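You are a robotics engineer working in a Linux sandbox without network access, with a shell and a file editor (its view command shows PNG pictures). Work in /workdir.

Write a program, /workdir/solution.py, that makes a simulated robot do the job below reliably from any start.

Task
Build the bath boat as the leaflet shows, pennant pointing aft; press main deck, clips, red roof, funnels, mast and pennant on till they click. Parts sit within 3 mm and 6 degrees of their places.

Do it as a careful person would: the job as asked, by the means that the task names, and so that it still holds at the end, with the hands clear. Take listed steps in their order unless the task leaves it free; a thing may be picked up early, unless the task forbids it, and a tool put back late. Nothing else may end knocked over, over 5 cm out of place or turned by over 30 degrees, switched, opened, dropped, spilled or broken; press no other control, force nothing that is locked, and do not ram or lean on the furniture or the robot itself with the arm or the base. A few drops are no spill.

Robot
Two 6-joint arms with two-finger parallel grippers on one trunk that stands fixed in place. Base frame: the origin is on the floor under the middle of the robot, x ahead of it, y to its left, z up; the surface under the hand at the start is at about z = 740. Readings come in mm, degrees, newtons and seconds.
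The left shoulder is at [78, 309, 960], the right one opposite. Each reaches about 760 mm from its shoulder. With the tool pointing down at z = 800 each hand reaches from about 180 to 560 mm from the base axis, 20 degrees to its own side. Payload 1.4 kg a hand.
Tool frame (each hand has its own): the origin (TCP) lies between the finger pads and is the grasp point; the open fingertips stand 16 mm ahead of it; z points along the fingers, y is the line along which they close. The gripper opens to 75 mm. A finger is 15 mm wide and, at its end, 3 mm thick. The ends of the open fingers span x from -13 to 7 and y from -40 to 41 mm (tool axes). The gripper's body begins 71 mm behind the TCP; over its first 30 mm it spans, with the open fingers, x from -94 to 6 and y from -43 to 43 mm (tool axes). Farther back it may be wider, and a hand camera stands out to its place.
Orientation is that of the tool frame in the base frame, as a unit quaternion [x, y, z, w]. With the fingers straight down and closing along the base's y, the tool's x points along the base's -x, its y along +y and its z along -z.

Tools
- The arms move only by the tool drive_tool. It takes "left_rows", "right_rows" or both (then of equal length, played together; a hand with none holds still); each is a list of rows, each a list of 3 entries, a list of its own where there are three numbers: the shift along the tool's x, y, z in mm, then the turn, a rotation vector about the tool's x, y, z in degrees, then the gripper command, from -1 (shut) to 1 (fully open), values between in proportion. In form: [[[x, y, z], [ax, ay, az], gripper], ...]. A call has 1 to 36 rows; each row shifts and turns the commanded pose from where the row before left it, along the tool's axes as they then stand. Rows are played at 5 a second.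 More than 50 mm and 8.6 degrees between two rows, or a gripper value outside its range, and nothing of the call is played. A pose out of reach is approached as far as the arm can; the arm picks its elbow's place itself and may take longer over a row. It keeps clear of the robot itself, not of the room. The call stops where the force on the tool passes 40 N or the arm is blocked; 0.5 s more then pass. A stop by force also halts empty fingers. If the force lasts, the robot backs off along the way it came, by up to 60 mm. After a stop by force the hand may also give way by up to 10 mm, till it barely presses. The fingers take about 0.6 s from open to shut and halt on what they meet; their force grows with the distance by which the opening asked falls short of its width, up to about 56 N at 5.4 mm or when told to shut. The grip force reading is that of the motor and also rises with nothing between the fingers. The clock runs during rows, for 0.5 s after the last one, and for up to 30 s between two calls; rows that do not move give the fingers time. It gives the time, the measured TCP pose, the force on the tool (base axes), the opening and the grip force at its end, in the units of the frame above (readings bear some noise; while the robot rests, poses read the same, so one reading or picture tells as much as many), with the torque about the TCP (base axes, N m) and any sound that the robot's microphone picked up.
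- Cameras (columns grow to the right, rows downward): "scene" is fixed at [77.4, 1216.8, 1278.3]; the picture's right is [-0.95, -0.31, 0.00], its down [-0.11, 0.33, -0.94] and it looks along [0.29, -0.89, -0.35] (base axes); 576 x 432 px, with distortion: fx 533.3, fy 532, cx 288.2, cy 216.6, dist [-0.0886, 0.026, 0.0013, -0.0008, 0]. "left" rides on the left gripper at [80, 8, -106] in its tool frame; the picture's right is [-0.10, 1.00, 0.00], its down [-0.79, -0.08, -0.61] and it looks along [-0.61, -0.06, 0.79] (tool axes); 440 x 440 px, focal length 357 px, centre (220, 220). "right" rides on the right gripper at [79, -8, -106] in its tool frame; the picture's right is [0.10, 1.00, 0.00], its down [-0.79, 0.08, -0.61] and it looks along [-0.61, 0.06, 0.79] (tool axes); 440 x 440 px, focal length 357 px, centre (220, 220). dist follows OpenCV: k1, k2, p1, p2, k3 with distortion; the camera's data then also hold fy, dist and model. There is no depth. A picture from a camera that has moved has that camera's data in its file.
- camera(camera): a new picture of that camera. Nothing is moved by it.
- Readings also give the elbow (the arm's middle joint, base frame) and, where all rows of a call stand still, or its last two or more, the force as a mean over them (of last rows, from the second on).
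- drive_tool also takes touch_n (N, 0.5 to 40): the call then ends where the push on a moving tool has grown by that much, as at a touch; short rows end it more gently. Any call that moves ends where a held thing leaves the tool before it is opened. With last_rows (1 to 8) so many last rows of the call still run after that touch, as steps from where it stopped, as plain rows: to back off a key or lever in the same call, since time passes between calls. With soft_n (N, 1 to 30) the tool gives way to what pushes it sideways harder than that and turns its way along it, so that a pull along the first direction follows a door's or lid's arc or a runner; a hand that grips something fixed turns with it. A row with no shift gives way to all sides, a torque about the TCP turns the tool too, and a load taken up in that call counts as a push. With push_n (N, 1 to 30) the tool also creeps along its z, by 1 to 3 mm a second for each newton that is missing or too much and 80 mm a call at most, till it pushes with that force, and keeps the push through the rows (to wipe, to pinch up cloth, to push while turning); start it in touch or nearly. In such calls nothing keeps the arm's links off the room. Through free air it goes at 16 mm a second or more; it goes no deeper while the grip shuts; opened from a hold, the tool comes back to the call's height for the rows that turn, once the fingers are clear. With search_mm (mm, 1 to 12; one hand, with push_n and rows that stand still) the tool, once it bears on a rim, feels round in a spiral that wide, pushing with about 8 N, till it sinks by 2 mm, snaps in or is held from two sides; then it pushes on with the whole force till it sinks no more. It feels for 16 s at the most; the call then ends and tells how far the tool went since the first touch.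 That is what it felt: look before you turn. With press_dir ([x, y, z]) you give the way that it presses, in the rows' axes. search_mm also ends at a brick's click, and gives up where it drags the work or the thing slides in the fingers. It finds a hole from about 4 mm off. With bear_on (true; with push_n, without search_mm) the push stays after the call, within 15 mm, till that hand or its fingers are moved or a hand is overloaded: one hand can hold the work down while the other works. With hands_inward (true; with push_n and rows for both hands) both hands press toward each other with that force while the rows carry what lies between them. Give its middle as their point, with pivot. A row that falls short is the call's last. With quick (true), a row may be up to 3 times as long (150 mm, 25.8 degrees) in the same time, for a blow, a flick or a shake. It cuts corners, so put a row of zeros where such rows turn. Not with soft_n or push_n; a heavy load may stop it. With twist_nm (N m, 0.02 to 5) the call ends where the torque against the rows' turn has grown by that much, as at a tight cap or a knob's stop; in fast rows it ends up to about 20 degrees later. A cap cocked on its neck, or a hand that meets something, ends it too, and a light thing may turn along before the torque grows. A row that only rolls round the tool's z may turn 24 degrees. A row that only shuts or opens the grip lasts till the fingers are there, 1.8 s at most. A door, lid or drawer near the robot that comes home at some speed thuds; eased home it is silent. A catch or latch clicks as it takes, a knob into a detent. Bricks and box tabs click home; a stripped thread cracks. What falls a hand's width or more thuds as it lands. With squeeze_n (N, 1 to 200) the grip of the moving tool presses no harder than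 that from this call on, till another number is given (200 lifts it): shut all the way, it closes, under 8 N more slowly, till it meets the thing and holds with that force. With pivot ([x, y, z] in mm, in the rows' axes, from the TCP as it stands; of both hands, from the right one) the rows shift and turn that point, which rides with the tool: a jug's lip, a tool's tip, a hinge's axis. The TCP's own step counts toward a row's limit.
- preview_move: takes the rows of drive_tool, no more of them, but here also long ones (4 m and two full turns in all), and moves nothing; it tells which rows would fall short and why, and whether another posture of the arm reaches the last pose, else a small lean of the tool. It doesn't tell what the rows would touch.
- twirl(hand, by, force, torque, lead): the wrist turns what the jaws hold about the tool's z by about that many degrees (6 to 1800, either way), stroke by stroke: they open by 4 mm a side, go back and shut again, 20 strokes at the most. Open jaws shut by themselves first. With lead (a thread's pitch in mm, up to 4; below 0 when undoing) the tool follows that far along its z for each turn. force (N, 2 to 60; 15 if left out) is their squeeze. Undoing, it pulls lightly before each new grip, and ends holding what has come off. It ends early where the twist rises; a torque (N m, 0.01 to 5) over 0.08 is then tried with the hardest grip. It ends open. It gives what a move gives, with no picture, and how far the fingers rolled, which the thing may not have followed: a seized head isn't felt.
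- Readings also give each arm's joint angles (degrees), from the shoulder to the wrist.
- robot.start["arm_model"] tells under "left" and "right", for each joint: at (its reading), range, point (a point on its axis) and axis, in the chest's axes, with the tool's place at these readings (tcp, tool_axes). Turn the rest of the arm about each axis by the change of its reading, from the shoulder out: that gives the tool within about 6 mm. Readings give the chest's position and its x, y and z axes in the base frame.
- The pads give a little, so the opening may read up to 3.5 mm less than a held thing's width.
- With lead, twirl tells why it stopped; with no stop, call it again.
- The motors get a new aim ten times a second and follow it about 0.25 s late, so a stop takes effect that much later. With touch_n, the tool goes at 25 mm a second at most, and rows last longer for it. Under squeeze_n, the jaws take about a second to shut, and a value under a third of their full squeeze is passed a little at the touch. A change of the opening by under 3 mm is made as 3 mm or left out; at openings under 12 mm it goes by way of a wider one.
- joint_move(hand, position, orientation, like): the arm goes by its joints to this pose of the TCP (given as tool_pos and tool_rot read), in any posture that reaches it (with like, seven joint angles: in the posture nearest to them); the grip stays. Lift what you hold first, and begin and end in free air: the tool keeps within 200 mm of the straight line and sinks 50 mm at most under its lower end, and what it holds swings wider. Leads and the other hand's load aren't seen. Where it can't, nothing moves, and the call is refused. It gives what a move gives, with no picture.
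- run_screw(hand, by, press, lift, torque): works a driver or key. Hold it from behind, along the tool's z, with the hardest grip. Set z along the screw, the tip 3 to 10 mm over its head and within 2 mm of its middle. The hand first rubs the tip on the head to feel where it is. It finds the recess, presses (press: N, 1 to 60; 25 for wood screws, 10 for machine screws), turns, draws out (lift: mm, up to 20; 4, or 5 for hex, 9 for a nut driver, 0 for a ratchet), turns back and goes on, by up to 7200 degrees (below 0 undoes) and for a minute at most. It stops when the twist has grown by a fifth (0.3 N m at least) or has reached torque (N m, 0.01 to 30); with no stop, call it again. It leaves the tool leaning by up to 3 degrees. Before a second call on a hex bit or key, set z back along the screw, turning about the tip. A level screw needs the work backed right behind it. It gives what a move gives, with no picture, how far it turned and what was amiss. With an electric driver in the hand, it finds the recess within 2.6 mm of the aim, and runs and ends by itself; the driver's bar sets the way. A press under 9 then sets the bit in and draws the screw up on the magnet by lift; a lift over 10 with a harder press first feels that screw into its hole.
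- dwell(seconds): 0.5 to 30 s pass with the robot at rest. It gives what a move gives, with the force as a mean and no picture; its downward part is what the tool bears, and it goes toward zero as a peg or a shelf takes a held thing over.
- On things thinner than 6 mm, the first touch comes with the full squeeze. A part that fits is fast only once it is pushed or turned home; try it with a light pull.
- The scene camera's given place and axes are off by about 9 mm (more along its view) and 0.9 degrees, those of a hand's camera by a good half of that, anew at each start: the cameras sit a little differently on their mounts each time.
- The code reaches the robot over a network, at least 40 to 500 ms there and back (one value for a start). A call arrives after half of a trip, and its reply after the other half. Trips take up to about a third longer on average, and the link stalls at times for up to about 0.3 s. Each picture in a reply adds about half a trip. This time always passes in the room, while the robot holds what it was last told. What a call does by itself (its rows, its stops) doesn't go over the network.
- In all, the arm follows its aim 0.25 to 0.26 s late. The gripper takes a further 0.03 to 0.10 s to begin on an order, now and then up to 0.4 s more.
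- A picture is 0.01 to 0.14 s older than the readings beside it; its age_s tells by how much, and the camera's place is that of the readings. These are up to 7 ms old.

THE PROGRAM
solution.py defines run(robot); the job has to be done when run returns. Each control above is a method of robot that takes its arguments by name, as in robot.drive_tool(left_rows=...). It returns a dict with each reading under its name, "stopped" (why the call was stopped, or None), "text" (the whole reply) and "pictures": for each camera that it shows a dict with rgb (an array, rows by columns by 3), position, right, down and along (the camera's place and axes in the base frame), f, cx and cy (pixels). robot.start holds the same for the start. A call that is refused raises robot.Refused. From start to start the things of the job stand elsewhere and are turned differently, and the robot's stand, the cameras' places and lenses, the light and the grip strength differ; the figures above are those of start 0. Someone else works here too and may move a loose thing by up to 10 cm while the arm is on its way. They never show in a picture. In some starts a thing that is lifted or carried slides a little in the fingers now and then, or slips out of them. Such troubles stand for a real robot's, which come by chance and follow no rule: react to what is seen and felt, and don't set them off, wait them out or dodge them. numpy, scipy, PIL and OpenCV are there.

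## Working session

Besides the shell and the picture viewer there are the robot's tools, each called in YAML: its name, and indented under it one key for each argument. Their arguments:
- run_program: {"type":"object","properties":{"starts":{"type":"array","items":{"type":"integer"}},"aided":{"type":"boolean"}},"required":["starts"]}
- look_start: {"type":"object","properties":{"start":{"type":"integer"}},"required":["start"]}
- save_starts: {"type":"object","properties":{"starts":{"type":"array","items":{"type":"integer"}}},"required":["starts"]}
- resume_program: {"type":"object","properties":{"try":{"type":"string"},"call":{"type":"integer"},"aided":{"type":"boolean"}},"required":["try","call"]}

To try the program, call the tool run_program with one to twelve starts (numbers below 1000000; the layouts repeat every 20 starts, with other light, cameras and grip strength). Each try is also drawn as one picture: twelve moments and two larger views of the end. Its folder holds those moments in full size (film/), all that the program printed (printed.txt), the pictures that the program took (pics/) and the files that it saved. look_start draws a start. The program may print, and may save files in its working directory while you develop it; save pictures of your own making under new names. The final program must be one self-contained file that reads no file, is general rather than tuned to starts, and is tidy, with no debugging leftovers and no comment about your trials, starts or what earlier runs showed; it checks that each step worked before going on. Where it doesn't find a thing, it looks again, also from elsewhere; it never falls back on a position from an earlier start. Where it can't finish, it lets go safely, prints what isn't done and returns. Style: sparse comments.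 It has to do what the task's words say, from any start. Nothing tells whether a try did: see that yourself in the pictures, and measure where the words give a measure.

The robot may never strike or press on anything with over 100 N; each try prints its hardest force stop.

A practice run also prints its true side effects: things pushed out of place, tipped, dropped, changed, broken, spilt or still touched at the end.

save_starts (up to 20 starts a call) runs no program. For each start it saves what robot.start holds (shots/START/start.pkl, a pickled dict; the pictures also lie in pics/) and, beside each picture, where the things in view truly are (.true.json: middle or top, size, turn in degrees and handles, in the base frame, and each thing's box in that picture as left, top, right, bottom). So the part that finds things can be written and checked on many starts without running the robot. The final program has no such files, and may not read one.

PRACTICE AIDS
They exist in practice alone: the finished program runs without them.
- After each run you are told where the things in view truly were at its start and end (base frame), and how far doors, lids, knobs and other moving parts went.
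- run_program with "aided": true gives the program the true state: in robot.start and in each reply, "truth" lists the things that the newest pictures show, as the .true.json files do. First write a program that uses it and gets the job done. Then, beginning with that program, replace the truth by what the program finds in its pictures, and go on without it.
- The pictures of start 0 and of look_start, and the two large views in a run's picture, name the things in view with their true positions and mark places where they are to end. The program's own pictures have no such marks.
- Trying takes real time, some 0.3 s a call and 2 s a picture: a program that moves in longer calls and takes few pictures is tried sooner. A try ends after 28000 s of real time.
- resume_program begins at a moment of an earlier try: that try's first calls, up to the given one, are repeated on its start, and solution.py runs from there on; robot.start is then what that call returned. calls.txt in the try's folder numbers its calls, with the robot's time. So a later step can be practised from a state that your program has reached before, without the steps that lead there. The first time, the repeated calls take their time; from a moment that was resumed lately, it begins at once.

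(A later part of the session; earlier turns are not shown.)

```bash
cd /workdir; cat src/world.py
```

```text
from kin import *

# Doubts of an arm's readings: joint offsets, shift of its base, sag, place of the fingers, play of the joints.
ARM_DOUBT = np.r_[0.6, 1.0, 1.0, 2.5, 1.5, 2.0, 8.0, 3.0, 3.0, 0.7, 0.7, 1.2, 1.5, [1.0] * 3, [0.4] * 3, [0.13] * 6]
LOOSE = (30, 30, 0.5, 0.4, 0.4, 30)
SLIP, JOLT, ASKEW = (3, 0.3, 3, 1.5, 8, 1.5), (4, 4, 1, 1, 1, 2), (4, 4, 3, 5, 5, 6)
GOOD_FIT, FIRST_FIT, SURE_FIT = 0.38, 0.5, 0.72


def spread(T, sigma, frame=None):
    """Covariance, in the frame T, of moves along the base's axes or along those of another frame."""
    B = adjoint(inv(T) @ (pose(p=T[:3, 3]) if frame is None else frame))
    return B * np.square(sigma) @ B.T


class Frame:
    pose = np.eye(4)

    def lever(self, size):
        return np.zeros((6, size))


TABLE_TOP = Frame()


class Thing:
    def __init__(self, kind, key, first):
        self.kind, self.key, self.slot = kind, key, slice(first, first + 6)
        self.shape = SHAPES[kind]
        self.parent, self.local = None, np.eye(4)
        self.placed, self.handled, self.trust = False, False, 0.0
        self.least_share = 0.3 if self.shape.radius > 100 else 0.6

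    @property
    def pose(self):
        return self.parent.pose @ self.local

    @property
    def centre(self):
        return apply(self.pose, self.shape.centre)

    def lever(self, size):
        """How the pose, in its own frame, follows the estimated quantities."""
        M = adjoint(inv(self.local)) @ self.parent.lever(size)
        M[:, self.slot] += np.eye(6)
        return M

    def adjust(self, step):
        self.local = self.local @ twist(step[self.slot])

    def rests_on(self, other):
        return self is other or isinstance(self.parent, Thing) and self.parent.rests_on(other)

    def meets(self, shape, T):
        between = inv(self.pose) @ T
        return any((np.abs(apply(place, a.skin[::5]) - b.centre) < np.ptp(b.V, axis=0) / 2).all(1).mean() > 0.04
                   for a, b, place in ((shape, self.shape, between), (self.shape, shape, inv(between))))


class Hand:
    """Where a hand truly is: its reading, put right by the estimated errors of its arm."""

    def __init__(self, side, first):
        self.side, self.slot = side, slice(first, first + len(ARM_DOUBT))
        self.errors = np.zeros(len(ARM_DOUBT))
        self.read = self.pose = self.mount = self.given_mount = np.eye(4)
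        self.opening = 75.0
        self.warmth = np.zeros(1)

    def loads(self, T):
        axes, points, _ = posture(self.side, T)
        return axes, points, (np.cross(apply(T, [-40, 0, -110]) - points, -UP) * axes).sum(1)[1:5] / 300

    def truly(self, T):
        axes, points, load = self.loads(T)
        e = self.errors
        T = bent(T, axes, points, e[:6] + e[19:] + np.r_[0, load * e[9:13], 0])
        return pose(p=e[6:9]) @ T @ twist(e[13:19])

    def reading_for(self, T):
        read = T
        for _ in range(4):
            read = read @ twist(untwist(inv(self.truly(read)) @ T))
        return read

    def lever(self, size):
        axes, points, load = self.loads(self.read)
        R = self.read[:3, :3]
        J = np.c_[np.radians(np.cross(axes, self.read[:3, 3] - points)) @ R, axes @ R].T
        M = np.zeros((6, size))
        M[:, self.slot] = np.hstack([J, np.r_[R.T, np.zeros((3, 3))], J[:, 1:5] * load, np.eye(6), J])
        return M

    def adjust(self, step):
        self.errors = self.errors + step[self.slot]
        self.pose = self.truly(self.read)


class World:
    """Kalman filter over the errors of both arms and the poses of all parts."""

    def __init__(self):
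        n = len(ARM_DOUBT)
        self.hands = {'left': Hand('left', 0), 'right': Hand('right', n)}
        kinds = ['hull'] + [step.kind for step in STEPS]
        self.things = [Thing(kind, f'{kind} {i}', 2 * n + 6 * i) for i, kind in enumerate(kinds)]
        self.hull, self.stands = self.things[0], np.zeros((0, 3))
        self.size = 2 * n + 6 * len(kinds)
        self.cov = np.diag(np.r_[ARM_DOUBT, ARM_DOUBT, np.zeros(6 * len(kinds))] ** 2)

    def known(self):
        return [thing for thing in self.things if thing.parent]

    def boat(self):
        return [thing for thing in self.known() if thing.rests_on(self.hull)]

    def note(self, hand, read):
        """Take a new reading; the farther the arm went, the less is known of its play."""
        moved = norm(untwist(inv(hand.read) @ read) * [1, 1, 1, 4, 4, 4])
        if moved > 0.4:
            keep, play = np.exp(-moved / 12), np.arange(hand.slot.stop - 6, hand.slot.stop)
            hand.errors[-6:] *= keep
            self.cov[play] *= keep
            self.cov[:, play] *= keep
            drift = (0.015 * ARM_DOUBT[:-6]) ** 2 * min(moved, 300) / 100
            self.cov[hand.slot, hand.slot] += np.diag(np.r_[drift, (1 - keep ** 2) * ARM_DOUBT[-6:] ** 2])
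        hand.read, hand.pose = read, hand.truly(read)

    def doubt(self, thing, sigma, frame=None):
        self.cov[thing.slot, thing.slot] += spread(thing.pose, sigma, frame)

    def put(self, thing, parent, T, sigma, frame=None):
        thing.parent, thing.local = parent, inv(parent.pose) @ T
        self.cov[thing.slot], self.cov[:, thing.slot] = 0, 0
        self.doubt(thing, sigma, frame)

    def relative(self, thing, other):
        """Pose of a thing as seen from a hand or another thing, its lever and its covariance."""
        T = inv(other.pose) @ thing.pose
        M = thing.lever(self.size) - adjoint(inv(T)) @ other.lever(self.size)
        return T, M, M @ self.cov @ M.T + 1e-6 * np.eye(6)

    def fuse(self, thing, hand, seen, H):
        for _ in range(2):
            T, M, S = self.relative(thing, hand)
            step = self.cov @ M.T @ np.linalg.solve(S, untwist(inv(T) @ seen))
            for item in self.known() + list(self.hands.values()):
                item.adjust(step)
        gain = M @ self.cov
        self.cov = self.cov - gain.T @ np.linalg.solve(np.eye(6) + H @ S, H) @ gain
        self.cov = (self.cov + self.cov.T) / 2


class Fit:
    def __init__(self, T, H=None, score=0.0, points=0, strain=0.0, extent=1.0):
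        self.T, self.H, self.score, self.points, self.strain = T, H, score, points, strain
        self.good = score > GOOD_FIT and strain < 40
        self.merit = score * np.exp(-0.005 * strain) * np.sqrt(extent)


class View:
    """One picture of a hand's camera, and the fitting of parts to it."""

    def __init__(self, world, hand, rgb):
        if len(hand.warmth) < 20000:
            hand.warmth = np.r_[hand.warmth, warmth_of(rgb)]
        self.world, self.hand, self.picture = world, hand, Picture(rgb, np.median(hand.warmth))
        self.gripper = gripper_shape(hand.opening), inv(hand.mount)
        self.seen, self.missed = {}, set()

    def from_base(self):
        return inv(self.hand.pose @ self.hand.mount)

    def scene(self):
        C = self.from_base()
        return {'gripper': self.gripper, **{t.key: (t.shape, C @ t.pose) for t in self.world.known()}}

    def edges(self, group, T, scene):
        """The visible edge points of things that move as one, in the frame of the first, which is at T."""
        places = [inv(group[0].pose) @ thing.pose for thing in group] if group[1:] else [np.eye(4)]
        scene = {**scene, **{thing.key: (thing.shape, T @ place) for thing, place in zip(group, places)}}
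        step = np.clip(group[0].shape.radius * FOCAL / max(T[2, 3], 50) / 25, 2.0, 5.0)
        tables = [visible_edges(thing.key, scene, self.from_base()[:3, 2], step) for thing in group]
        for s, place in zip(tables, places):
            s['P'] = apply(place, s['P'])
        return {key: np.concatenate([s[key] for s in tables]) for key in tables[0]}

    def starts(self, s, T, S):
        """Poses to fit from: the best places on a grid over the directions in which the prior is widest."""
        s = pick(s, slice(None, None, len(s['P']) // 130 + 1))
        uv = project(apply(T, s['P']))
        axes = np.linalg.cholesky(S).T
        moves = np.array([project(apply(T @ twist(0.01 * v), s['P'])) - uv for v in axes]) / 0.01
        across = (moves * s['n']).sum(2)
        ways = np.linalg.svd(across)[0].T
        spreads = np.percentile(np.abs(ways @ across), 92, axis=1)
        grids = [np.arange(-n, n + 1) * step / max(spread, 0.1)
                 for spread, step, most in zip(spreads, (2.5, 2.5, 5), (16, 16, 2))
                 for n in [int(min(2.5 * spread / step, most))]]
        steps = np.stack(np.meshgrid(*grids), -1).reshape(-1, 3)
        steps = steps[norm(steps) < 3]
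        score = self.picture.agreement(s, uv[:, None] + np.einsum('gk,knd->ngd', steps @ ways[:3], moves, optimize=True))
        score *= np.exp(-0.025 * norm(steps) ** 2)
        found, least = [], 0.8 * score.max()
        while len(found) < 3 and score.max() > least:
            best = steps[score.argmax()]
            found.append(T @ twist(best @ ways[:3] @ axes))
            score[norm((steps - best) * spreads[:3]) < 6] = 0
        return found, max(min(spreads[0], 2.5), spreads[3])

    def refine(self, group, T, prior, S, scene, reaches, expected):
        stiffness, s, laid = np.linalg.inv(S), None, T
        for reach in reaches:
            if s is None or np.abs(project(apply(T, s['P'])) - project(apply(laid, s['P']))).max() > 3:
                s, laid = self.edges(group, T, scene), T
                if len(s['P']) < 12:
                    return Fit(T)
            offset, strength = self.picture.match(s, project(apply(T, s['P'])), reach)
            H, g = edge_terms(s, T, offset, edge_weight(offset, strength, reach), group[0].kind not in SYMMETRY)
            T = T @ twist(np.linalg.solve(H + stiffness, g + stiffness @ untwist(inv(T) @ prior)))
        weight = np.where(s['inner'] == s['outer'], 0.5, 1.0)
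        score = np.average(strength * np.exp(-0.5 * (offset / 1.1) ** 2), weights=weight)
        error = untwist(inv(prior) @ T)
        return Fit(T, H, score, len(offset), error @ stiffness @ error, min(len(offset) / expected, 1))

    def fit(self, group, prior, S, scene, near=False):
        """The pose near a prior one (camera frame, covariance S) at which the edges match best."""
        s = self.edges(group, prior, scene)
        if len(s['P']) < 12:
            return Fit(prior)
        starts, slack = ([], 2) if near else self.starts(s, prior, S)
        reaches = [r for r in (9, 6, 4) if r < 2.5 * slack] + [3, 2, 2]
        fits = [self.refine(group, T, prior, S, scene, reaches, len(s['P'])) for T in starts or [prior]]
        best = max(fits, key=lambda fit: fit.merit)
        if 0.3 < best.score < SURE_FIT:
            fits.append(self.refine(group, best.T, prior, S, scene, (12, 9, 9, 6, 4, 3, 2, 2), len(s['P'])))
        return max(fits, key=lambda fit: fit.merit)

    def follow(self, thing, jolts=(), riders=(), near=False):
        """Fit a thing where it is expected; with jolts (covariances), also try whether it has been shifted."""
        T, _, S = self.world.relative(thing, self.hand)
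        group, prior, scene = [thing, *riders], inv(self.hand.mount) @ T, self.scene()
        fit, shifted = self.fit(group, prior, S, scene, near), 0
        for jolt, doubtful in zip(jolts if fit.points else (), (0.8, 0.5)):
            other = self.fit(group, prior, S + jolt, scene) if fit.merit < doubtful else fit
            if other.good and other.merit > 1.1 * fit.merit and other.points > 25:
                fit, shifted = other, jolt
        if fit.good or thing.parent is self.hand and fit.score > 0.25 and fit.strain < 12:
            loose = thing.parent is TABLE_TOP and thing is not self.world.hull
            blur = 0.4 if riders else 12 * max(SURE_FIT - fit.score, 0) * loose
            H = np.linalg.solve(np.eye(6) + fit.H * np.repeat([blur, blur / 2], 3) ** 2, fit.H)
            self.world.cov[thing.slot, thing.slot] += shifted
            self.world.fuse(thing, self.hand, self.hand.mount @ fit.T, H)
            self.seen[thing] = fit
            self.missed.discard(thing)
        elif thing not in self.seen and fit.points > 25:
            if riders and fit.points > 150 or self.share(thing, prior, scene) > thing.least_share:
                self.missed.add(thing)
        return fit

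    def share(self, thing, T, scene):
        """The part of a thing that lies in the picture and is not hidden."""
        X = apply(T, thing.shape.skin[::len(thing.shape.skin) // 60])
        uv = project(X)
        depth = cast(uv, {key: item for key, item in scene.items() if key != thing.key})[0]
        return (in_frame(uv) & (depth > X[:, 2] - 2)).mean()

    def showing(self, things):
        """Those of the things that lie in the picture, the largest first."""
        def size(thing):
            T = self.from_base() @ thing.pose
            uv = np.clip(project(apply(T, thing.shape.V)), 0, SIDE)
            return np.ptp(uv, axis=0).prod() * (apply(T, thing.shape.centre)[2] > 20 - 0.5 * thing.shape.radius)

        return sorted((thing for thing in things if size(thing) > 400), key=size, reverse=True)

    def follow_boat(self, suspects):
        world, hull = self.world, self.world.hull
        riders = [t for t in world.boat() if t.placed and t not in suspects and t.kind != 'wheel']
        world.doubt(hull, (0.3, 0.3, 0, 0, 0, 0.2))
        T, _, S = world.relative(hull, self.hand)
        here = self.fit([hull, *riders], inv(self.hand.mount) @ T, S, self.scene())
        if here.merit < 0.65 and (here.points > 100 or not hull.trust):
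            guess, there = self.relocate([hull, *riders])
            if there.score > max(FIRST_FIT, 1.2 * here.score) and there.points > max(100, here.points / 2):
                if self.adopt(hull, guess, there, riders):
                    return
        self.follow(hull, [spread(hull.pose, JOLT)], self.showing(riders))

    def follow_all(self, suspects=()):
        """Fit all known things: first the load, then the boat as a whole, then the rest."""
        world, hull, grip = self.world, self.world.hull, self.hand.pose @ at(*FINGERTIP)
        for thing in world.things:
            if thing.parent is self.hand:
                world.doubt(thing, np.multiply(SLIP, 0.08), grip)
                self.follow(thing, [spread(thing.pose, np.multiply(SLIP, k), grip) for k in (1, 2.5)])
        if hull.parent and (self.showing([hull]) or not hull.trust):
            self.follow_boat(suspects)
        for thing in self.showing(world.known()):
            if thing.parent is TABLE_TOP and thing is not hull:
                world.doubt(thing, (0.15, 0.15, 0, 0, 0, 12 / thing.shape.radius))
            elif not (thing.rests_on(hull) and hull in self.seen and world.boat()[1:]):
                continue
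            if thing.kind == 'wheel':
                world.doubt(thing, (0, 0, 0, 0, 6, 0), thing.pose)
            self.follow(thing, [spread(thing.pose, np.multiply(ASKEW, k)) for k in (1, 2) if thing in suspects])

    def rate(self):
        """Trust a thing as far as it fits; one that is missed twice is forgotten."""
        for thing in self.world.known():
            if thing in self.seen:
                score = self.seen[thing].score
                thing.trust = (thing.trust + score) / 2 if thing.trust else score
            elif thing in self.missed and thing.parent is TABLE_TOP:
                if not thing.trust and thing is not self.world.hull:
                    thing.parent = None
                thing.trust = 0.0

    def relocate(self, group):
        """Look for the boat, with all that is on it, round its last place: a guess, and the fit from it."""
        C, hull, scene = self.from_base(), group[0], self.scene()
        points = np.vstack([apply(thing.pose, thing.shape.skin[::9]) for thing in group])
        X = apply(C, points)
        depth, _, colour, _ = cast(project(X), {thing.key: scene[thing.key] for thing in group})
        use = (np.abs(depth - X[:, 2]) < 2) & (colour != COLOURS.index('tan'))
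        local, colour = apply(inv(hull.pose), points[use]), colour[use]
        hidden = [item for key, item in scene.items() if key not in [thing.key for thing in group]]
        like = self.picture.like - self.picture.like.mean((1, 2), keepdims=True) - 0.3
        like *= 1 - np.max([silhouette(*item) for item in hidden], 0)
        options = []
        for dx, dy, turn in product(range(-120, 121, 8), range(-120, 121, 8), (-8, 0, 8)):
            T = pose(p=(dx, dy, 0)) @ hull.pose @ at(yaw=turn)
            uv = project(apply(C @ T, local))
            inside = in_frame(uv)
            x, y = uv[inside].astype(int).T
            options.append((like[colour[inside], y, x].sum(), T))
        guesses = []
        for score, T in sorted(options, key=lambda option: -option[0])[:60]:
            if score > 0 and len(guesses) < 3 and all(norm((T - other)[:3, 3]) > 20 for other in guesses):
                guesses.append(T)
        fits = [(T, self.fit(group, C @ T, spread(T, (6, 6, 1.5, 0.7, 0.7, 4)), scene)) for T in guesses]
        return max(fits, key=lambda option: option[1].score, default=(None, Fit(None)))

    def adopt(self, thing, guess, fit, riders=()):
        """Take a thing to rest where a fit puts it, at the height and tilt of the guess, if the picture bears it out."""
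        world, T = self.world, inv(self.from_base()) @ fit.T
        before = thing.parent, thing.local, world.cov.copy()
        centre = apply(guess, thing.shape.centre)
        spot = self.on_plane(project(apply(fit.T, thing.shape.centre)), centre[2])
        world.put(thing, TABLE_TOP, at(*spot, yaw_of(T @ inv(guess))) @ at(*-centre) @ guess, LOOSE)
        if thing.kind == 'wheel':
            world.doubt(thing, (0, 0, 0, 0, 10, 0), thing.pose)
        if self.follow(thing, riders=self.showing(riders), near=True).good:
            thing.trust = fit.score
            return True
        thing.parent, thing.local, world.cov = before
        return False

    def on_plane(self, uv, z):
        C = self.hand.pose @ self.hand.mount
        ray = C[:3, :3] @ rays(np.asarray(uv, float))
        return C[:3, 3] + ray * (z - C[2, 3]) / min(ray[2], -0.05)

    def guesses(self, thing, rests, free):
        """Poses on the table at which the thing would fill a patch of its colour, best first."""
        shape, C = thing.shape, self.from_base()
        like = cv2.resize(self.picture.like[shape.colours[0]], None, fx=0.5, fy=0.5, interpolation=cv2.INTER_AREA) * free
        _, _, stats, middles = cv2.connectedComponentsWithStats((like > 0.5).astype(np.uint8))
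        like, free = (np.pad(a, 110).astype(np.float32) for a in (like, free))
        found = []
        for patch, (area, middle) in enumerate(zip(stats[1:, 4], middles[1:] * 2 + 0.5)):
            for rest, turns in rests if area > 12 else ():
                centre = apply(rest, shape.centre)
                spot = self.on_plane(middle, centre[2])
                across = shape.radius * FOCAL / 2 / apply(C, spot)[2]
                for yaw in turns if reachable(spot, shape) and across > 6 and 0.08 < area / across ** 2 < 8 else ():
                    T = at(*spot, yaw) @ at(*-centre) @ rest
                    mask = silhouette(shape, C @ T, shape.colours[0], 2)
                    x, y, w, h = cv2.boundingRect(mask)
                    inside = np.pad(mask[y:y + h, x:x + w], 3)
                    around = cv2.dilate(inside, np.ones((7, 7), np.uint8)) - inside
                    m = int(min(0.5 * across + 2, 100))
                    window = np.s_[y + 107 - m:y + 113 + h + m, x + 107 - m:x + 113 + w + m]
                    hit, shown, spill = (cv2.matchTemplate(a[window], b.astype(np.float32), cv2.TM_CCORR)
                                         for a, b in ((like, inside), (free, inside), (like, around)))
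                    score = hit / (np.maximum(shown, 0.5 * inside.sum()) + spill + 0.3 * np.maximum(area - hit, 1))
                    dy, dx = np.unravel_index(score.argmax(), score.shape)
                    moved = self.on_plane(middle + 2 * np.array([dx - m, dy - m]), centre[2])
                    found.append((score.max(), patch, pose(p=moved - spot) @ T))
        best = []
        for score, patch, T in sorted(found, key=lambda f: -f[0]):
            rivals = [other for origin, other in best if origin == patch]
            if score > 0.4 and len(rivals) < 4 and all(np.abs(untwist(inv(T) @ other)).max() > 25 for other in rivals):
                best.append((patch, T))
        return [T for _, T in best[:20]]

    def search(self):
        """Look for lost and doubtful things anywhere in the picture; where two claim one spot, the better fit wins."""
        world, C, claims = self.world, self.from_base(), []
        things = [t for t in world.things if t.trust < SURE_FIT and t.parent in (None, TABLE_TOP)
                  and not (t is world.hull and (t.trust or world.boat()[1:]))]
        scene = {key: item for key, item in self.scene().items() if key not in [thing.key for thing in things]}
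        free = 1 - np.max([silhouette(*item, shrink=2) for item in scene.values()], 0)
        for thing in {thing.kind: thing for thing in things}.values():
            for guess in self.guesses(thing, upright(thing.kind), free):
                fit = self.fit([thing], C @ guess, spread(guess, (5, 5, 3, 1.5, 1.5, 7)), scene)
                if fit.score > FIRST_FIT and fit.points >= 40 and self.share(thing, fit.T, scene) > thing.least_share:
                    claims.append((thing.kind, guess, fit))
        for kind, guess, fit in sorted(claims, key=lambda claim: -claim[2].score):
            T = inv(self.from_base()) @ fit.T
            clash = [thing for thing in world.known() if thing.trust and thing.meets(SHAPES[kind], T)]
            thing = min((t for t in things if t.kind == kind),
                        key=lambda t: (t not in clash, t.trust, norm((t.pose - T)[:3, 3]) if t.parent else 150))
            weaker = all(t in things and t.trust < fit.score - 0.08 for t in clash + [thing])
            if weaker and reachable(T[:3, 3], thing.shape) and self.adopt(thing, guess, fit):
                for other in set(clash) - {thing}:
                    other.parent, other.trust = None, 0.0
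                    self.seen.pop(other, None)


def reachable(spot, shape):
    return spot[0] > 150 and np.hypot(spot[0] - 60, abs(spot[1]) - 300) < 630 + shape.radius / 2


def upright(kind):
    period = SYMMETRY.get(kind, 0)
    turns = -90 + wrap(np.arange(0, max(period, 1), 10), max(period, 1))
    T = at(z=STAND_HEIGHT.get(kind, TRAY))
    return [(T @ pose(rot('y', roll)), turns) for roll in ((-20, 0, 20) if kind == 'wheel' else (0,))]


def find_mount(mount, pictures):
    """The camera's place on the hand, from the outline of the fingers at several openings."""
    T, stiffness = inv(mount), np.diag(np.array([6, 6, 6, 0.6, 0.6, 0.6]) ** -2.0)
    camera = adjoint(inv(mount))
    stiffness = camera.T @ stiffness @ camera
    for reach in (30, 24, 18, 12, 8, 6, 4, 3, 2, 2):
        H, g, scores = stiffness, stiffness @ untwist(inv(T) @ inv(mount)), []
        for picture, opening in pictures:
            s = visible_edges('gripper', {'gripper': (gripper_shape(opening), T)}, np.zeros(3))
            s = pick(s, s['outline'] & (s['sharp'][:, 2] > -40))
            offset, strength = picture.match(s, project(apply(T, s['P'])), reach)
            terms = edge_terms(s, T, offset, edge_weight(offset, strength, reach))
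            H, g = H + terms[0], g + terms[1]
            scores.append((strength * np.exp(-0.5 * offset ** 2)).mean())
        T = T @ twist(np.linalg.solve(H, g))
    return inv(T), np.mean(scores)
```

```bash
cd /workdir; cat dev/hook.py dev/mk.py dev/p.py dev/v.py; cat src/geo.py src/kin.py
```

```text
# ---- debug hooks (dev only)
import pickle, time as _time, traceback, os, sys, zlib
np.set_printoptions(precision=1, suppress=True, linewidth=200, sign=' ')
LOG = []; PUSH = []; NOTES = []
CALLS = [0]
_out = open('debug.txt', 'w')
def say(*a):
    print(*a, file=_out); _out.flush()
_print = print
def print(*a, **k):
    if 'file' in k: return _print(*a, **k)
    NOTES.append('%d %s' % (CALLS[0], ' '.join(map(str, a)))); say('!!!!!', CALLS[0], *a)
def _rel(b, hand):
    t = b.load(hand)
    st = getattr(b, 'dbg_step', None)
    if t and st and t.kind == st[1] and st[2] in b.named:
        T = inv(b.named[st[2]].pose @ at(*st[3])) @ t.pose
        if norm(T[:3, 3]) < 60:
            return 'rel %s' % np.r_[T[:3, 3], Rotation.from_matrix(T[:3, :3]).as_euler('zyx', degrees=True)[::-1]]
    return ''
TRUTH = []
class _Robot:
    def __init__(s, r): s.r = r; s.start = r.start; s.Refused = r.Refused
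    def __getattr__(s, k):
        f = getattr(s.r, k)
        def g(**kw):
            CALLS[0] += 1
            r = f(**kw)
            if r.get('truth') and k == 'camera': TRUTH.append((CALLS[0], r['truth']))
            if CALLS[0] == 3: say(list(r))
            if k == 'camera' and r.get('heard'): say(CALLS[0], 'heard at picture', r['heard'])
            if r.get('heard') and 'snap' not in r['heard']: NOTES.append('%d heard %s' % (CALLS[0], r['heard'][:60]))
            return r
        return g
_play, _look, _pic = Arms.play, Arms.look, Arms.picture
def play(self, hand, aims, grip=None, *a, **kw):
    p0 = hand.pose
    try:
        return _play(self, hand, aims, grip, *a, **kw)
    finally:
        r = self.reply; s = hand.side
        if hand in self.aims: PUSH.append((s, self.aims[hand], hand.read, r.get(s + '_mean force', r[s + '_contact_force']), r[s + '_wrist_torque'], CALLS[0]))
        say('%4d  %s d%s e%s F%s o%.1f %s %s %s %s' % (CALLS[0], s[0], (hand.pose[:3, 3] - p0[:3, 3]), (hand.read[:3, 3] - aims[-1][:3, 3]) if aims else '', np.array(r.get(s + '_mean force', r[s + '_contact_force'])).round().astype(int), r[s + '_opening'],
          'T' if kw.get('touching') else '', _rel(self, hand), 'stopped:' + r['stopped'][:150] if r['stopped'] else '', {k: v for k, v in r.items() if not k.startswith(('left', 'right', 'chest', 'text', 'time_s', 'stopped', 'pictures', 'truth')) or 'reach' in k} or ''))
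        if r['stopped']: NOTES.append('%d stop %s' % (CALLS[0], r['stopped'][:70]))
_log = open('log.pkl', 'wb')
def flush():
    if LOG and LOG[-1]: pickle.dump(LOG[-1], _log); _log.flush(); LOG[-1] = None
def picture(self, hand):
    p = _pic(self, hand); flush()
    LOG.append(dict(call=CALLS[0], side=hand.side, rgb=cv2.imencode('.png', p)[1], before=zlib.compress(pickle.dumps(self.world), 1)))
    return p
def look(self, hand, suspects=()):
    t0 = _time.process_time(); load = self.load(hand); l0 = load.local if load else None; w = self.world; n0 = len(LOG)
    lost = {t for t in w.things if not t.trust}; old = {t: t.pose for t in w.known()}
    v = _look(self, hand, suspects)
    LOG[-1].update(things={t.key: (t.kind, t.pose) for t in w.known()}, C=hand.pose @ hand.mount, mount=hand.mount, opening=hand.opening, seen={t.key: f.score for t, f in v.seen.items()}, missed=[t.key for t in v.missed],
                   step=getattr(self, 'dbg_step', None) and tuple(self.dbg_step), read=hand.read, held=[t.key for t in w.things if t.parent is hand], warmth=np.median(hand.warmth), suspects=[t.key for t in suspects])
    slip = untwist(inv(at(*FINGERTIP)) @ load.local @ inv(l0) @ at(*FINGERTIP)) if load and load.parent is hand else None
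    moved = ['%s%s' % (t.key, (t.pose - old[t])[:3, 3]) for t in v.seen if t in old and t.parent is TABLE_TOP and norm((t.pose - old[t])[:3, 3]) > 8]
    found = [t.key for t in lost if t.trust]; st = getattr(self, 'dbg_step', None)
    own = ['own%s' % untwist(inv(at(*st[3])) @ t.local) for t in suspects if t.placed and st]
    say('%4d LOOK#%d%s %s %s MISS%s %s %s %s %s %s %.1fs' % (CALLS[0], len(LOG) - 1, '+' * (len(LOG) - n0 - 1), hand.side[0], ' '.join('%s:%d' % (t.key.split()[0][:5], f.score * 100) for t, f in v.seen.items()), [t.key for t in v.missed],
        'slip%s' % slip if slip is not None and norm(slip) > 0.8 else '', _rel(self, hand), 'FOUND%s' % found if found else '', 'MOVED%s' % moved if moved else '', ' '.join(own), _time.process_time() - t0))
    if slip is not None and norm(slip) > 3: NOTES.append('%d slip %s %s' % (CALLS[0], load.kind, slip))
    if moved and CALLS[0] > 45: NOTES.append('%d moved %s' % (CALLS[0], moved))
    return v
Arms.play, Arms.look, Arms.picture = play, look, picture
_fit = Builder.fit_part
def fit_part(self, step, *a, **kw):
    if step[0] == STOP_AT: raise KeyboardInterrupt
    self.dbg_step = step
    pickle.dump({k: v for k, v in self.__dict__.items() if k != 'robot' and k != 'reply'} | {'reply': {k: v for k, v in self.reply.items() if k != 'pictures'}}, open('ck_%d.pkl' % CALLS[0], 'wb'))
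    say('=====', step[0], 'call', CALLS[0], 't', self.reply['time_s'])
    r = _fit(self, step, *a, **kw)
    if step[0] in self.named:
        e = untwist(inv(at(*step[3])) @ self.named[step[0]].local)
        say('   PLACED', step[0], e, 'click', self.clicked, 'hull', self.world.hull.pose[:3, 3], round(yaw_of(self.world.hull.pose), 1))
        if norm(e[:3]) > 2.4: NOTES.append('%d off %s %s' % (CALLS[0], step[0], e))
    return r
Builder.fit_part = fit_part
_plan = plan_grasp
def plan_grasp(world, hands, thing, *a, **kw):
    t0 = _time.process_time(); g = _plan(world, hands, thing, *a, **kw)
    if g: say('   grasp', thing.key, g.hand.side, 'yaw', round(yaw_of((thing.pose @ g.hold)[:3, :3] @ DOWN)), 'pitch', round(180 - tilt_of(g.hold)), 'spin', g.spin, 'at', apply(g.hold, FINGERTIP), 'gap %.1f cost %.1f' % (g.gap, g.cost), 'thing', thing.pose[:3, 3], round(yaw_of(thing.pose), 1), 'tilt %.0f' % tilt_of(thing.pose), '%.1fs' % (_time.process_time() - t0))
    else: say('   grasp NONE', thing.key, thing.pose[:3, 3])
    return g
def run(robot):
    b = Builder.__new__(Builder) if RESUME else Builder(_Robot(robot)); b.robot = _Robot(robot); t0 = _time.time()
    try:
        if RESUME:
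            b.__dict__.update(pickle.load(open(RESUME, 'rb'))); CALLS[0] = int(RESUME.split('_')[-1][:-4])
            b.note(robot.start if 'left_tool_rot' in robot.start else b.reply)
            experiment(b) if 'experiment' in globals() else b.assemble()
        else:
            b.build()
    except KeyboardInterrupt:
        pass
    except Exception:
        print(traceback.format_exc()[-700:])
    flush(); pickle.dump(PUSH, open('push.pkl', 'wb')); pickle.dump(TRUTH, open('truth.pkl', 'wb'))
    _print('\n'.join(n[:140] if 'File' not in n else n for n in NOTES[:16])); _print('named', len(b.named), 'calls', CALLS[0], 'looks', len(LOG), 'real %.0f' % (_time.time() - t0), 'cpu %.0f' % _time.process_time())
"""mk.py [final] [stop=name] [resume=path] [exp=file] : builds ../solution.py"""
import sys,re
a=dict(x.split('=',1) if '=' in x else (x,1) for x in sys.argv[1:])
mods=['geo','vis','parts','kin','world','plan','job']
out=''
for m in mods:
    s=open(f'/workdir/src/{m}.py').read()
    s=re.sub(r'^from (%s) import \*\n'%'|'.join(mods),'',s,flags=re.M).strip('\n')
    out+=s+'\n\n\n'
out=out.rstrip('\n')+'\n'
if 'final' not in a:
    out+=f"\nSTOP_AT={a.get('stop')!r}\nRESUME={a.get('resume')!r}\nSAVE_WORLD={'save' in a}\n"+open('/workdir/dev/hook.py').read()
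    out+='''
import sys as _sys, types as _types
_m = _types.ModuleType('solmod'); _m.__dict__.update(globals()); _sys.modules['solmod'] = _m
for _c in [v for v in list(globals().values()) if isinstance(v, type) and v.__module__ == Builder.__module__]: _c.__module__ = 'solmod'
Frame.__reduce__ = lambda s: 'TABLE_TOP'
Thing.__getstate__ = lambda s: {k: v for k, v in s.__dict__.items() if k != 'shape'}
Thing.__setstate__ = lambda s, d: s.__dict__.update(d, shape=SHAPES[d['kind']])
'''
    if 'exp' in a: out+=open(a['exp']).read()
open('/workdir/solution.py','w').write(out)
compile(out,'solution.py','exec')
"""p.py run [from-pattern] [to-pattern] [all]: compact view of a printed log"""
import sys,glob,re
f=glob.glob(f'/workdir/runs/{sys.argv[1]}'+('' if '_' in sys.argv[1] else '*')+'/debug.txt')[0]; a=sys.argv[2:]; full='all' in a; a=[x for x in a if x!='all']
on=not a
for l in open(f):
    l=l.rstrip()
    if not on and re.search(a[0],l): on=True
    elif on and len(a)>1 and re.search(a[1],l): break
    if not on or not l: continue
    if not full and re.match(r' *\d+  [lr] d',l) and ' T ' not in l+' ' and 'heard' not in l and 'stopped' not in l: continue
    print(re.sub(r'\[ ','[',re.sub(r' +',' ',l)).replace('MISS[] ','')[:230])
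"""v.py run looks... [s=size] [c=cols] [z=x,y,half] [raw] : montage of logged looks"""
import sys; sys.path.insert(0,'/workdir/src'); sys.path.insert(0,'/workdir/dev')
import pickle,glob
from dbg import *
o=dict(x.split('=') if '=' in x else (x,1) for x in sys.argv[2:] if not x[0].isdigit()); ids=[]
for x in sys.argv[2:]:
    if x[0].isdigit(): ids+=list(range(int(x.split('-')[0]),int(x.split('-')[-1])+1))
L=load_log(sys.argv[1]); ims=[]
crop=tuple(map(int,o['z'].split(','))) if 'z' in o else None
for i in ids:
    l=L[i]; rgb=cv2.imdecode(l['rgb'],1); scene={}
    if 'C' in l and 'raw' not in o: scene={'gripper':(gripper_shape(l['opening']),inv(l['mount'])),**{k:(SHAPES[kind],inv(l['C'])@T) for k,(kind,T) in l['things'].items()}}
    size=int(o.get('s',380)); im=draw_scene(scene,rgb,max(1,round(size/(2*crop[2] if crop else 440))),l.get('seen',()),l.get('missed',()),crop)
    im=cv2.resize(im,(size,size),interpolation=cv2.INTER_AREA); cv2.putText(im,str(i),(4,18),0,.6,(255,255,0),2); ims.append(im)
montage(ims,int(o.get('c',4)),'/tmp/m.png')
from collections import namedtuple
from functools import cached_property
from itertools import product

import cv2
import numpy as np
from scipy.spatial.transform import Rotation


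def rot(axis, degrees):
    return Rotation.from_euler(axis, degrees, degrees=True).as_matrix()


def pose(R=None, p=(0, 0, 0)):
    T = np.eye(4)
    T[:3, 3] = p
    if R is not None:
        T[:3, :3] = R
    return T


def at(x=0.0, y=0.0, z=0.0, yaw=0.0):
    return pose(rot('z', yaw), (x, y, z))


def inv(T):
    return pose(T[:3, :3].T, -T[:3, :3].T @ T[:3, 3])


def apply(T, points):
    return np.asarray(points, float) @ T[:3, :3].T + T[:3, 3]


def twist(v):
    """Pose from a shift (mm) and a rotation vector (degrees)."""
    return pose(Rotation.from_rotvec(v[3:], degrees=True).as_matrix(), v[:3])


def untwist(T):
    return np.r_[T[:3, 3], Rotation.from_matrix(T[:3, :3]).as_rotvec(degrees=True)]


def yaw_of(T):
    return np.degrees(np.arctan2(T[1, 0] - T[0, 1], T[0, 0] + T[1, 1]))


def tilt_of(T):
    return np.degrees(np.arccos(np.clip(T[2, 2], -1, 1)))


def wrap(angle, period=360.0):
    return (angle + period / 2) % period - period / 2


def norm(v):
    return np.linalg.norm(v, axis=-1)


def unit(v):
    return v / np.maximum(norm(v), 1e-9)[..., None]


def loft(rings, colours, closed=False, bevel=0.0, place=None):
    """Solid through anticlockwise rings, listed from below; closed joins the last ring to the first."""
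    n, m = len(rings[0]), len(rings)
    colours = [colours] * m if isinstance(colours, str) else colours
    faces = [([k * n + i, k * n + (i + 1) % n, (k + 1) % m * n + (i + 1) % n, (k + 1) % m * n + i], colours[k])
             for k in range(m if closed else m - 1) for i in range(n)]
    if not closed:
        faces += [(list(range(n))[::-1], colours[0]), (list(range((m - 1) * n, m * n)), colours[-1])]
    points = np.vstack(rings)
    return points if place is None else apply(place, points), faces, bevel


def level(outline, z):
    return np.c_[outline, np.full(len(outline), z)]


def rectangle(length, width, x=0.0, y=0.0):
    return np.array([[-1, -1], [1, -1], [1, 1], [-1, 1]]) * [length / 2, width / 2] + [x, y]


def box(length, width, z0, z1, colour, x=0.0, y=0.0, **more):
    return loft([level(rectangle(length, width, x, y), z) for z in (z0, z1)], colour, **more)


def lathe(profile, colours, x=0.0, y=0.0, sides=24, **more):
    a = np.arange(sides) * 2 * np.pi / sides
    circle = np.c_[np.cos(a), np.sin(a)] / np.cos(np.pi / sides) ** 0.67
    return loft([level(circle * r + [x, y], z) for r, z in profile], colours, **more)


def adjoint(T):
    R = T[:3, :3]
    return np.block([[R, np.radians(np.cross(T[:3, 3], R.T).T)], [np.zeros((3, 3)), R]])
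from parts import *

UP = np.array([0.0, 0.0, 1.0])
DOWN = np.diag([-1.0, 1.0, -1.0])
BASES = {'left': np.array([60.0, 300.0, 960.0]), 'right': np.array([60.0, -300.0, 960.0])}
UPPER_ARM, FOREARM = 264.0, 252.3
JOINT_STIFFNESS = np.array([6.0, 7.0, 5.5, 0.2, 0.2, 0.17])  # N m per degree


def posture(side, T):
    """Axes of the six joints, points on them, and the least margin to a limit (degrees or mm)."""
    base = BASES[side]
    x, _, z = T[:3, :3].T
    wrist = apply(T, [-44, 0, -166.5])
    out = unit((wrist - base) * [1, 1, 0])
    across = np.array([-out[1], out[0], 0])
    link = unit(z - across * (across @ z))
    knuckle, shoulder = wrist - 73.8 * link, base + 20 * out
    span = norm(knuckle - shoulder)
    rise = np.arctan2(knuckle[2] - shoulder[2], (knuckle - shoulder) @ out)
    rise += np.arccos(np.clip((UPPER_ARM ** 2 + span ** 2 - FOREARM ** 2) / (2 * UPPER_ARM * span), -1, 1))
    elbow = shoulder + UPPER_ARM * (np.cos(rise) * out + np.sin(rise) * UP)
    fore = unit(knuckle - elbow)
    sway = (link @ out) * -UP + link[2] * out
    pitch = np.degrees(np.arctan2(fore @ -sway, fore @ link))
    roll = np.degrees(np.arctan2(np.cross(sway, x) @ z, sway @ x))
    off_body = (apply(T, [[80, 0, -106], [0, 0, 0]])[:, ::2] - [[192, 878], [230, 870]]).max(1).min()
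    margin = min(UPPER_ARM + FOREARM - span, span - 200, 88 - abs(pitch - 13.75), 118 - abs(roll),
                 70 - abs(np.degrees(np.arcsin(across @ z))), off_body)
    axes = np.array([UP, across, across, across, sway, z])
    return axes, np.array([base, shoulder, elbow, knuckle, wrist, wrist]), margin


def bent(T, axes, points, degrees):
    turns = Rotation.from_rotvec(axes * degrees[:, None], degrees=True).as_matrix()
    for R, point in zip(turns[::-1], points[::-1]):
        T = pose(R, point - R @ point) @ T
    return T


def give(side, T, point):
    """Degrees by which each joint yields per newton of a downward push at a point."""
    axes, points, _ = posture(side, T)
    return np.cross(axes, point - points) @ -UP / 1000 / JOINT_STIFFNESS


def straining(side, T, point, force, share=0.7):
    """The aim at which a hand that is held at T pushes straight down at a point."""
    axes, points, _ = posture(side, T)
    return bent(T, axes, points, force * give(side, T, point) * np.repeat([1, share], 3))
```

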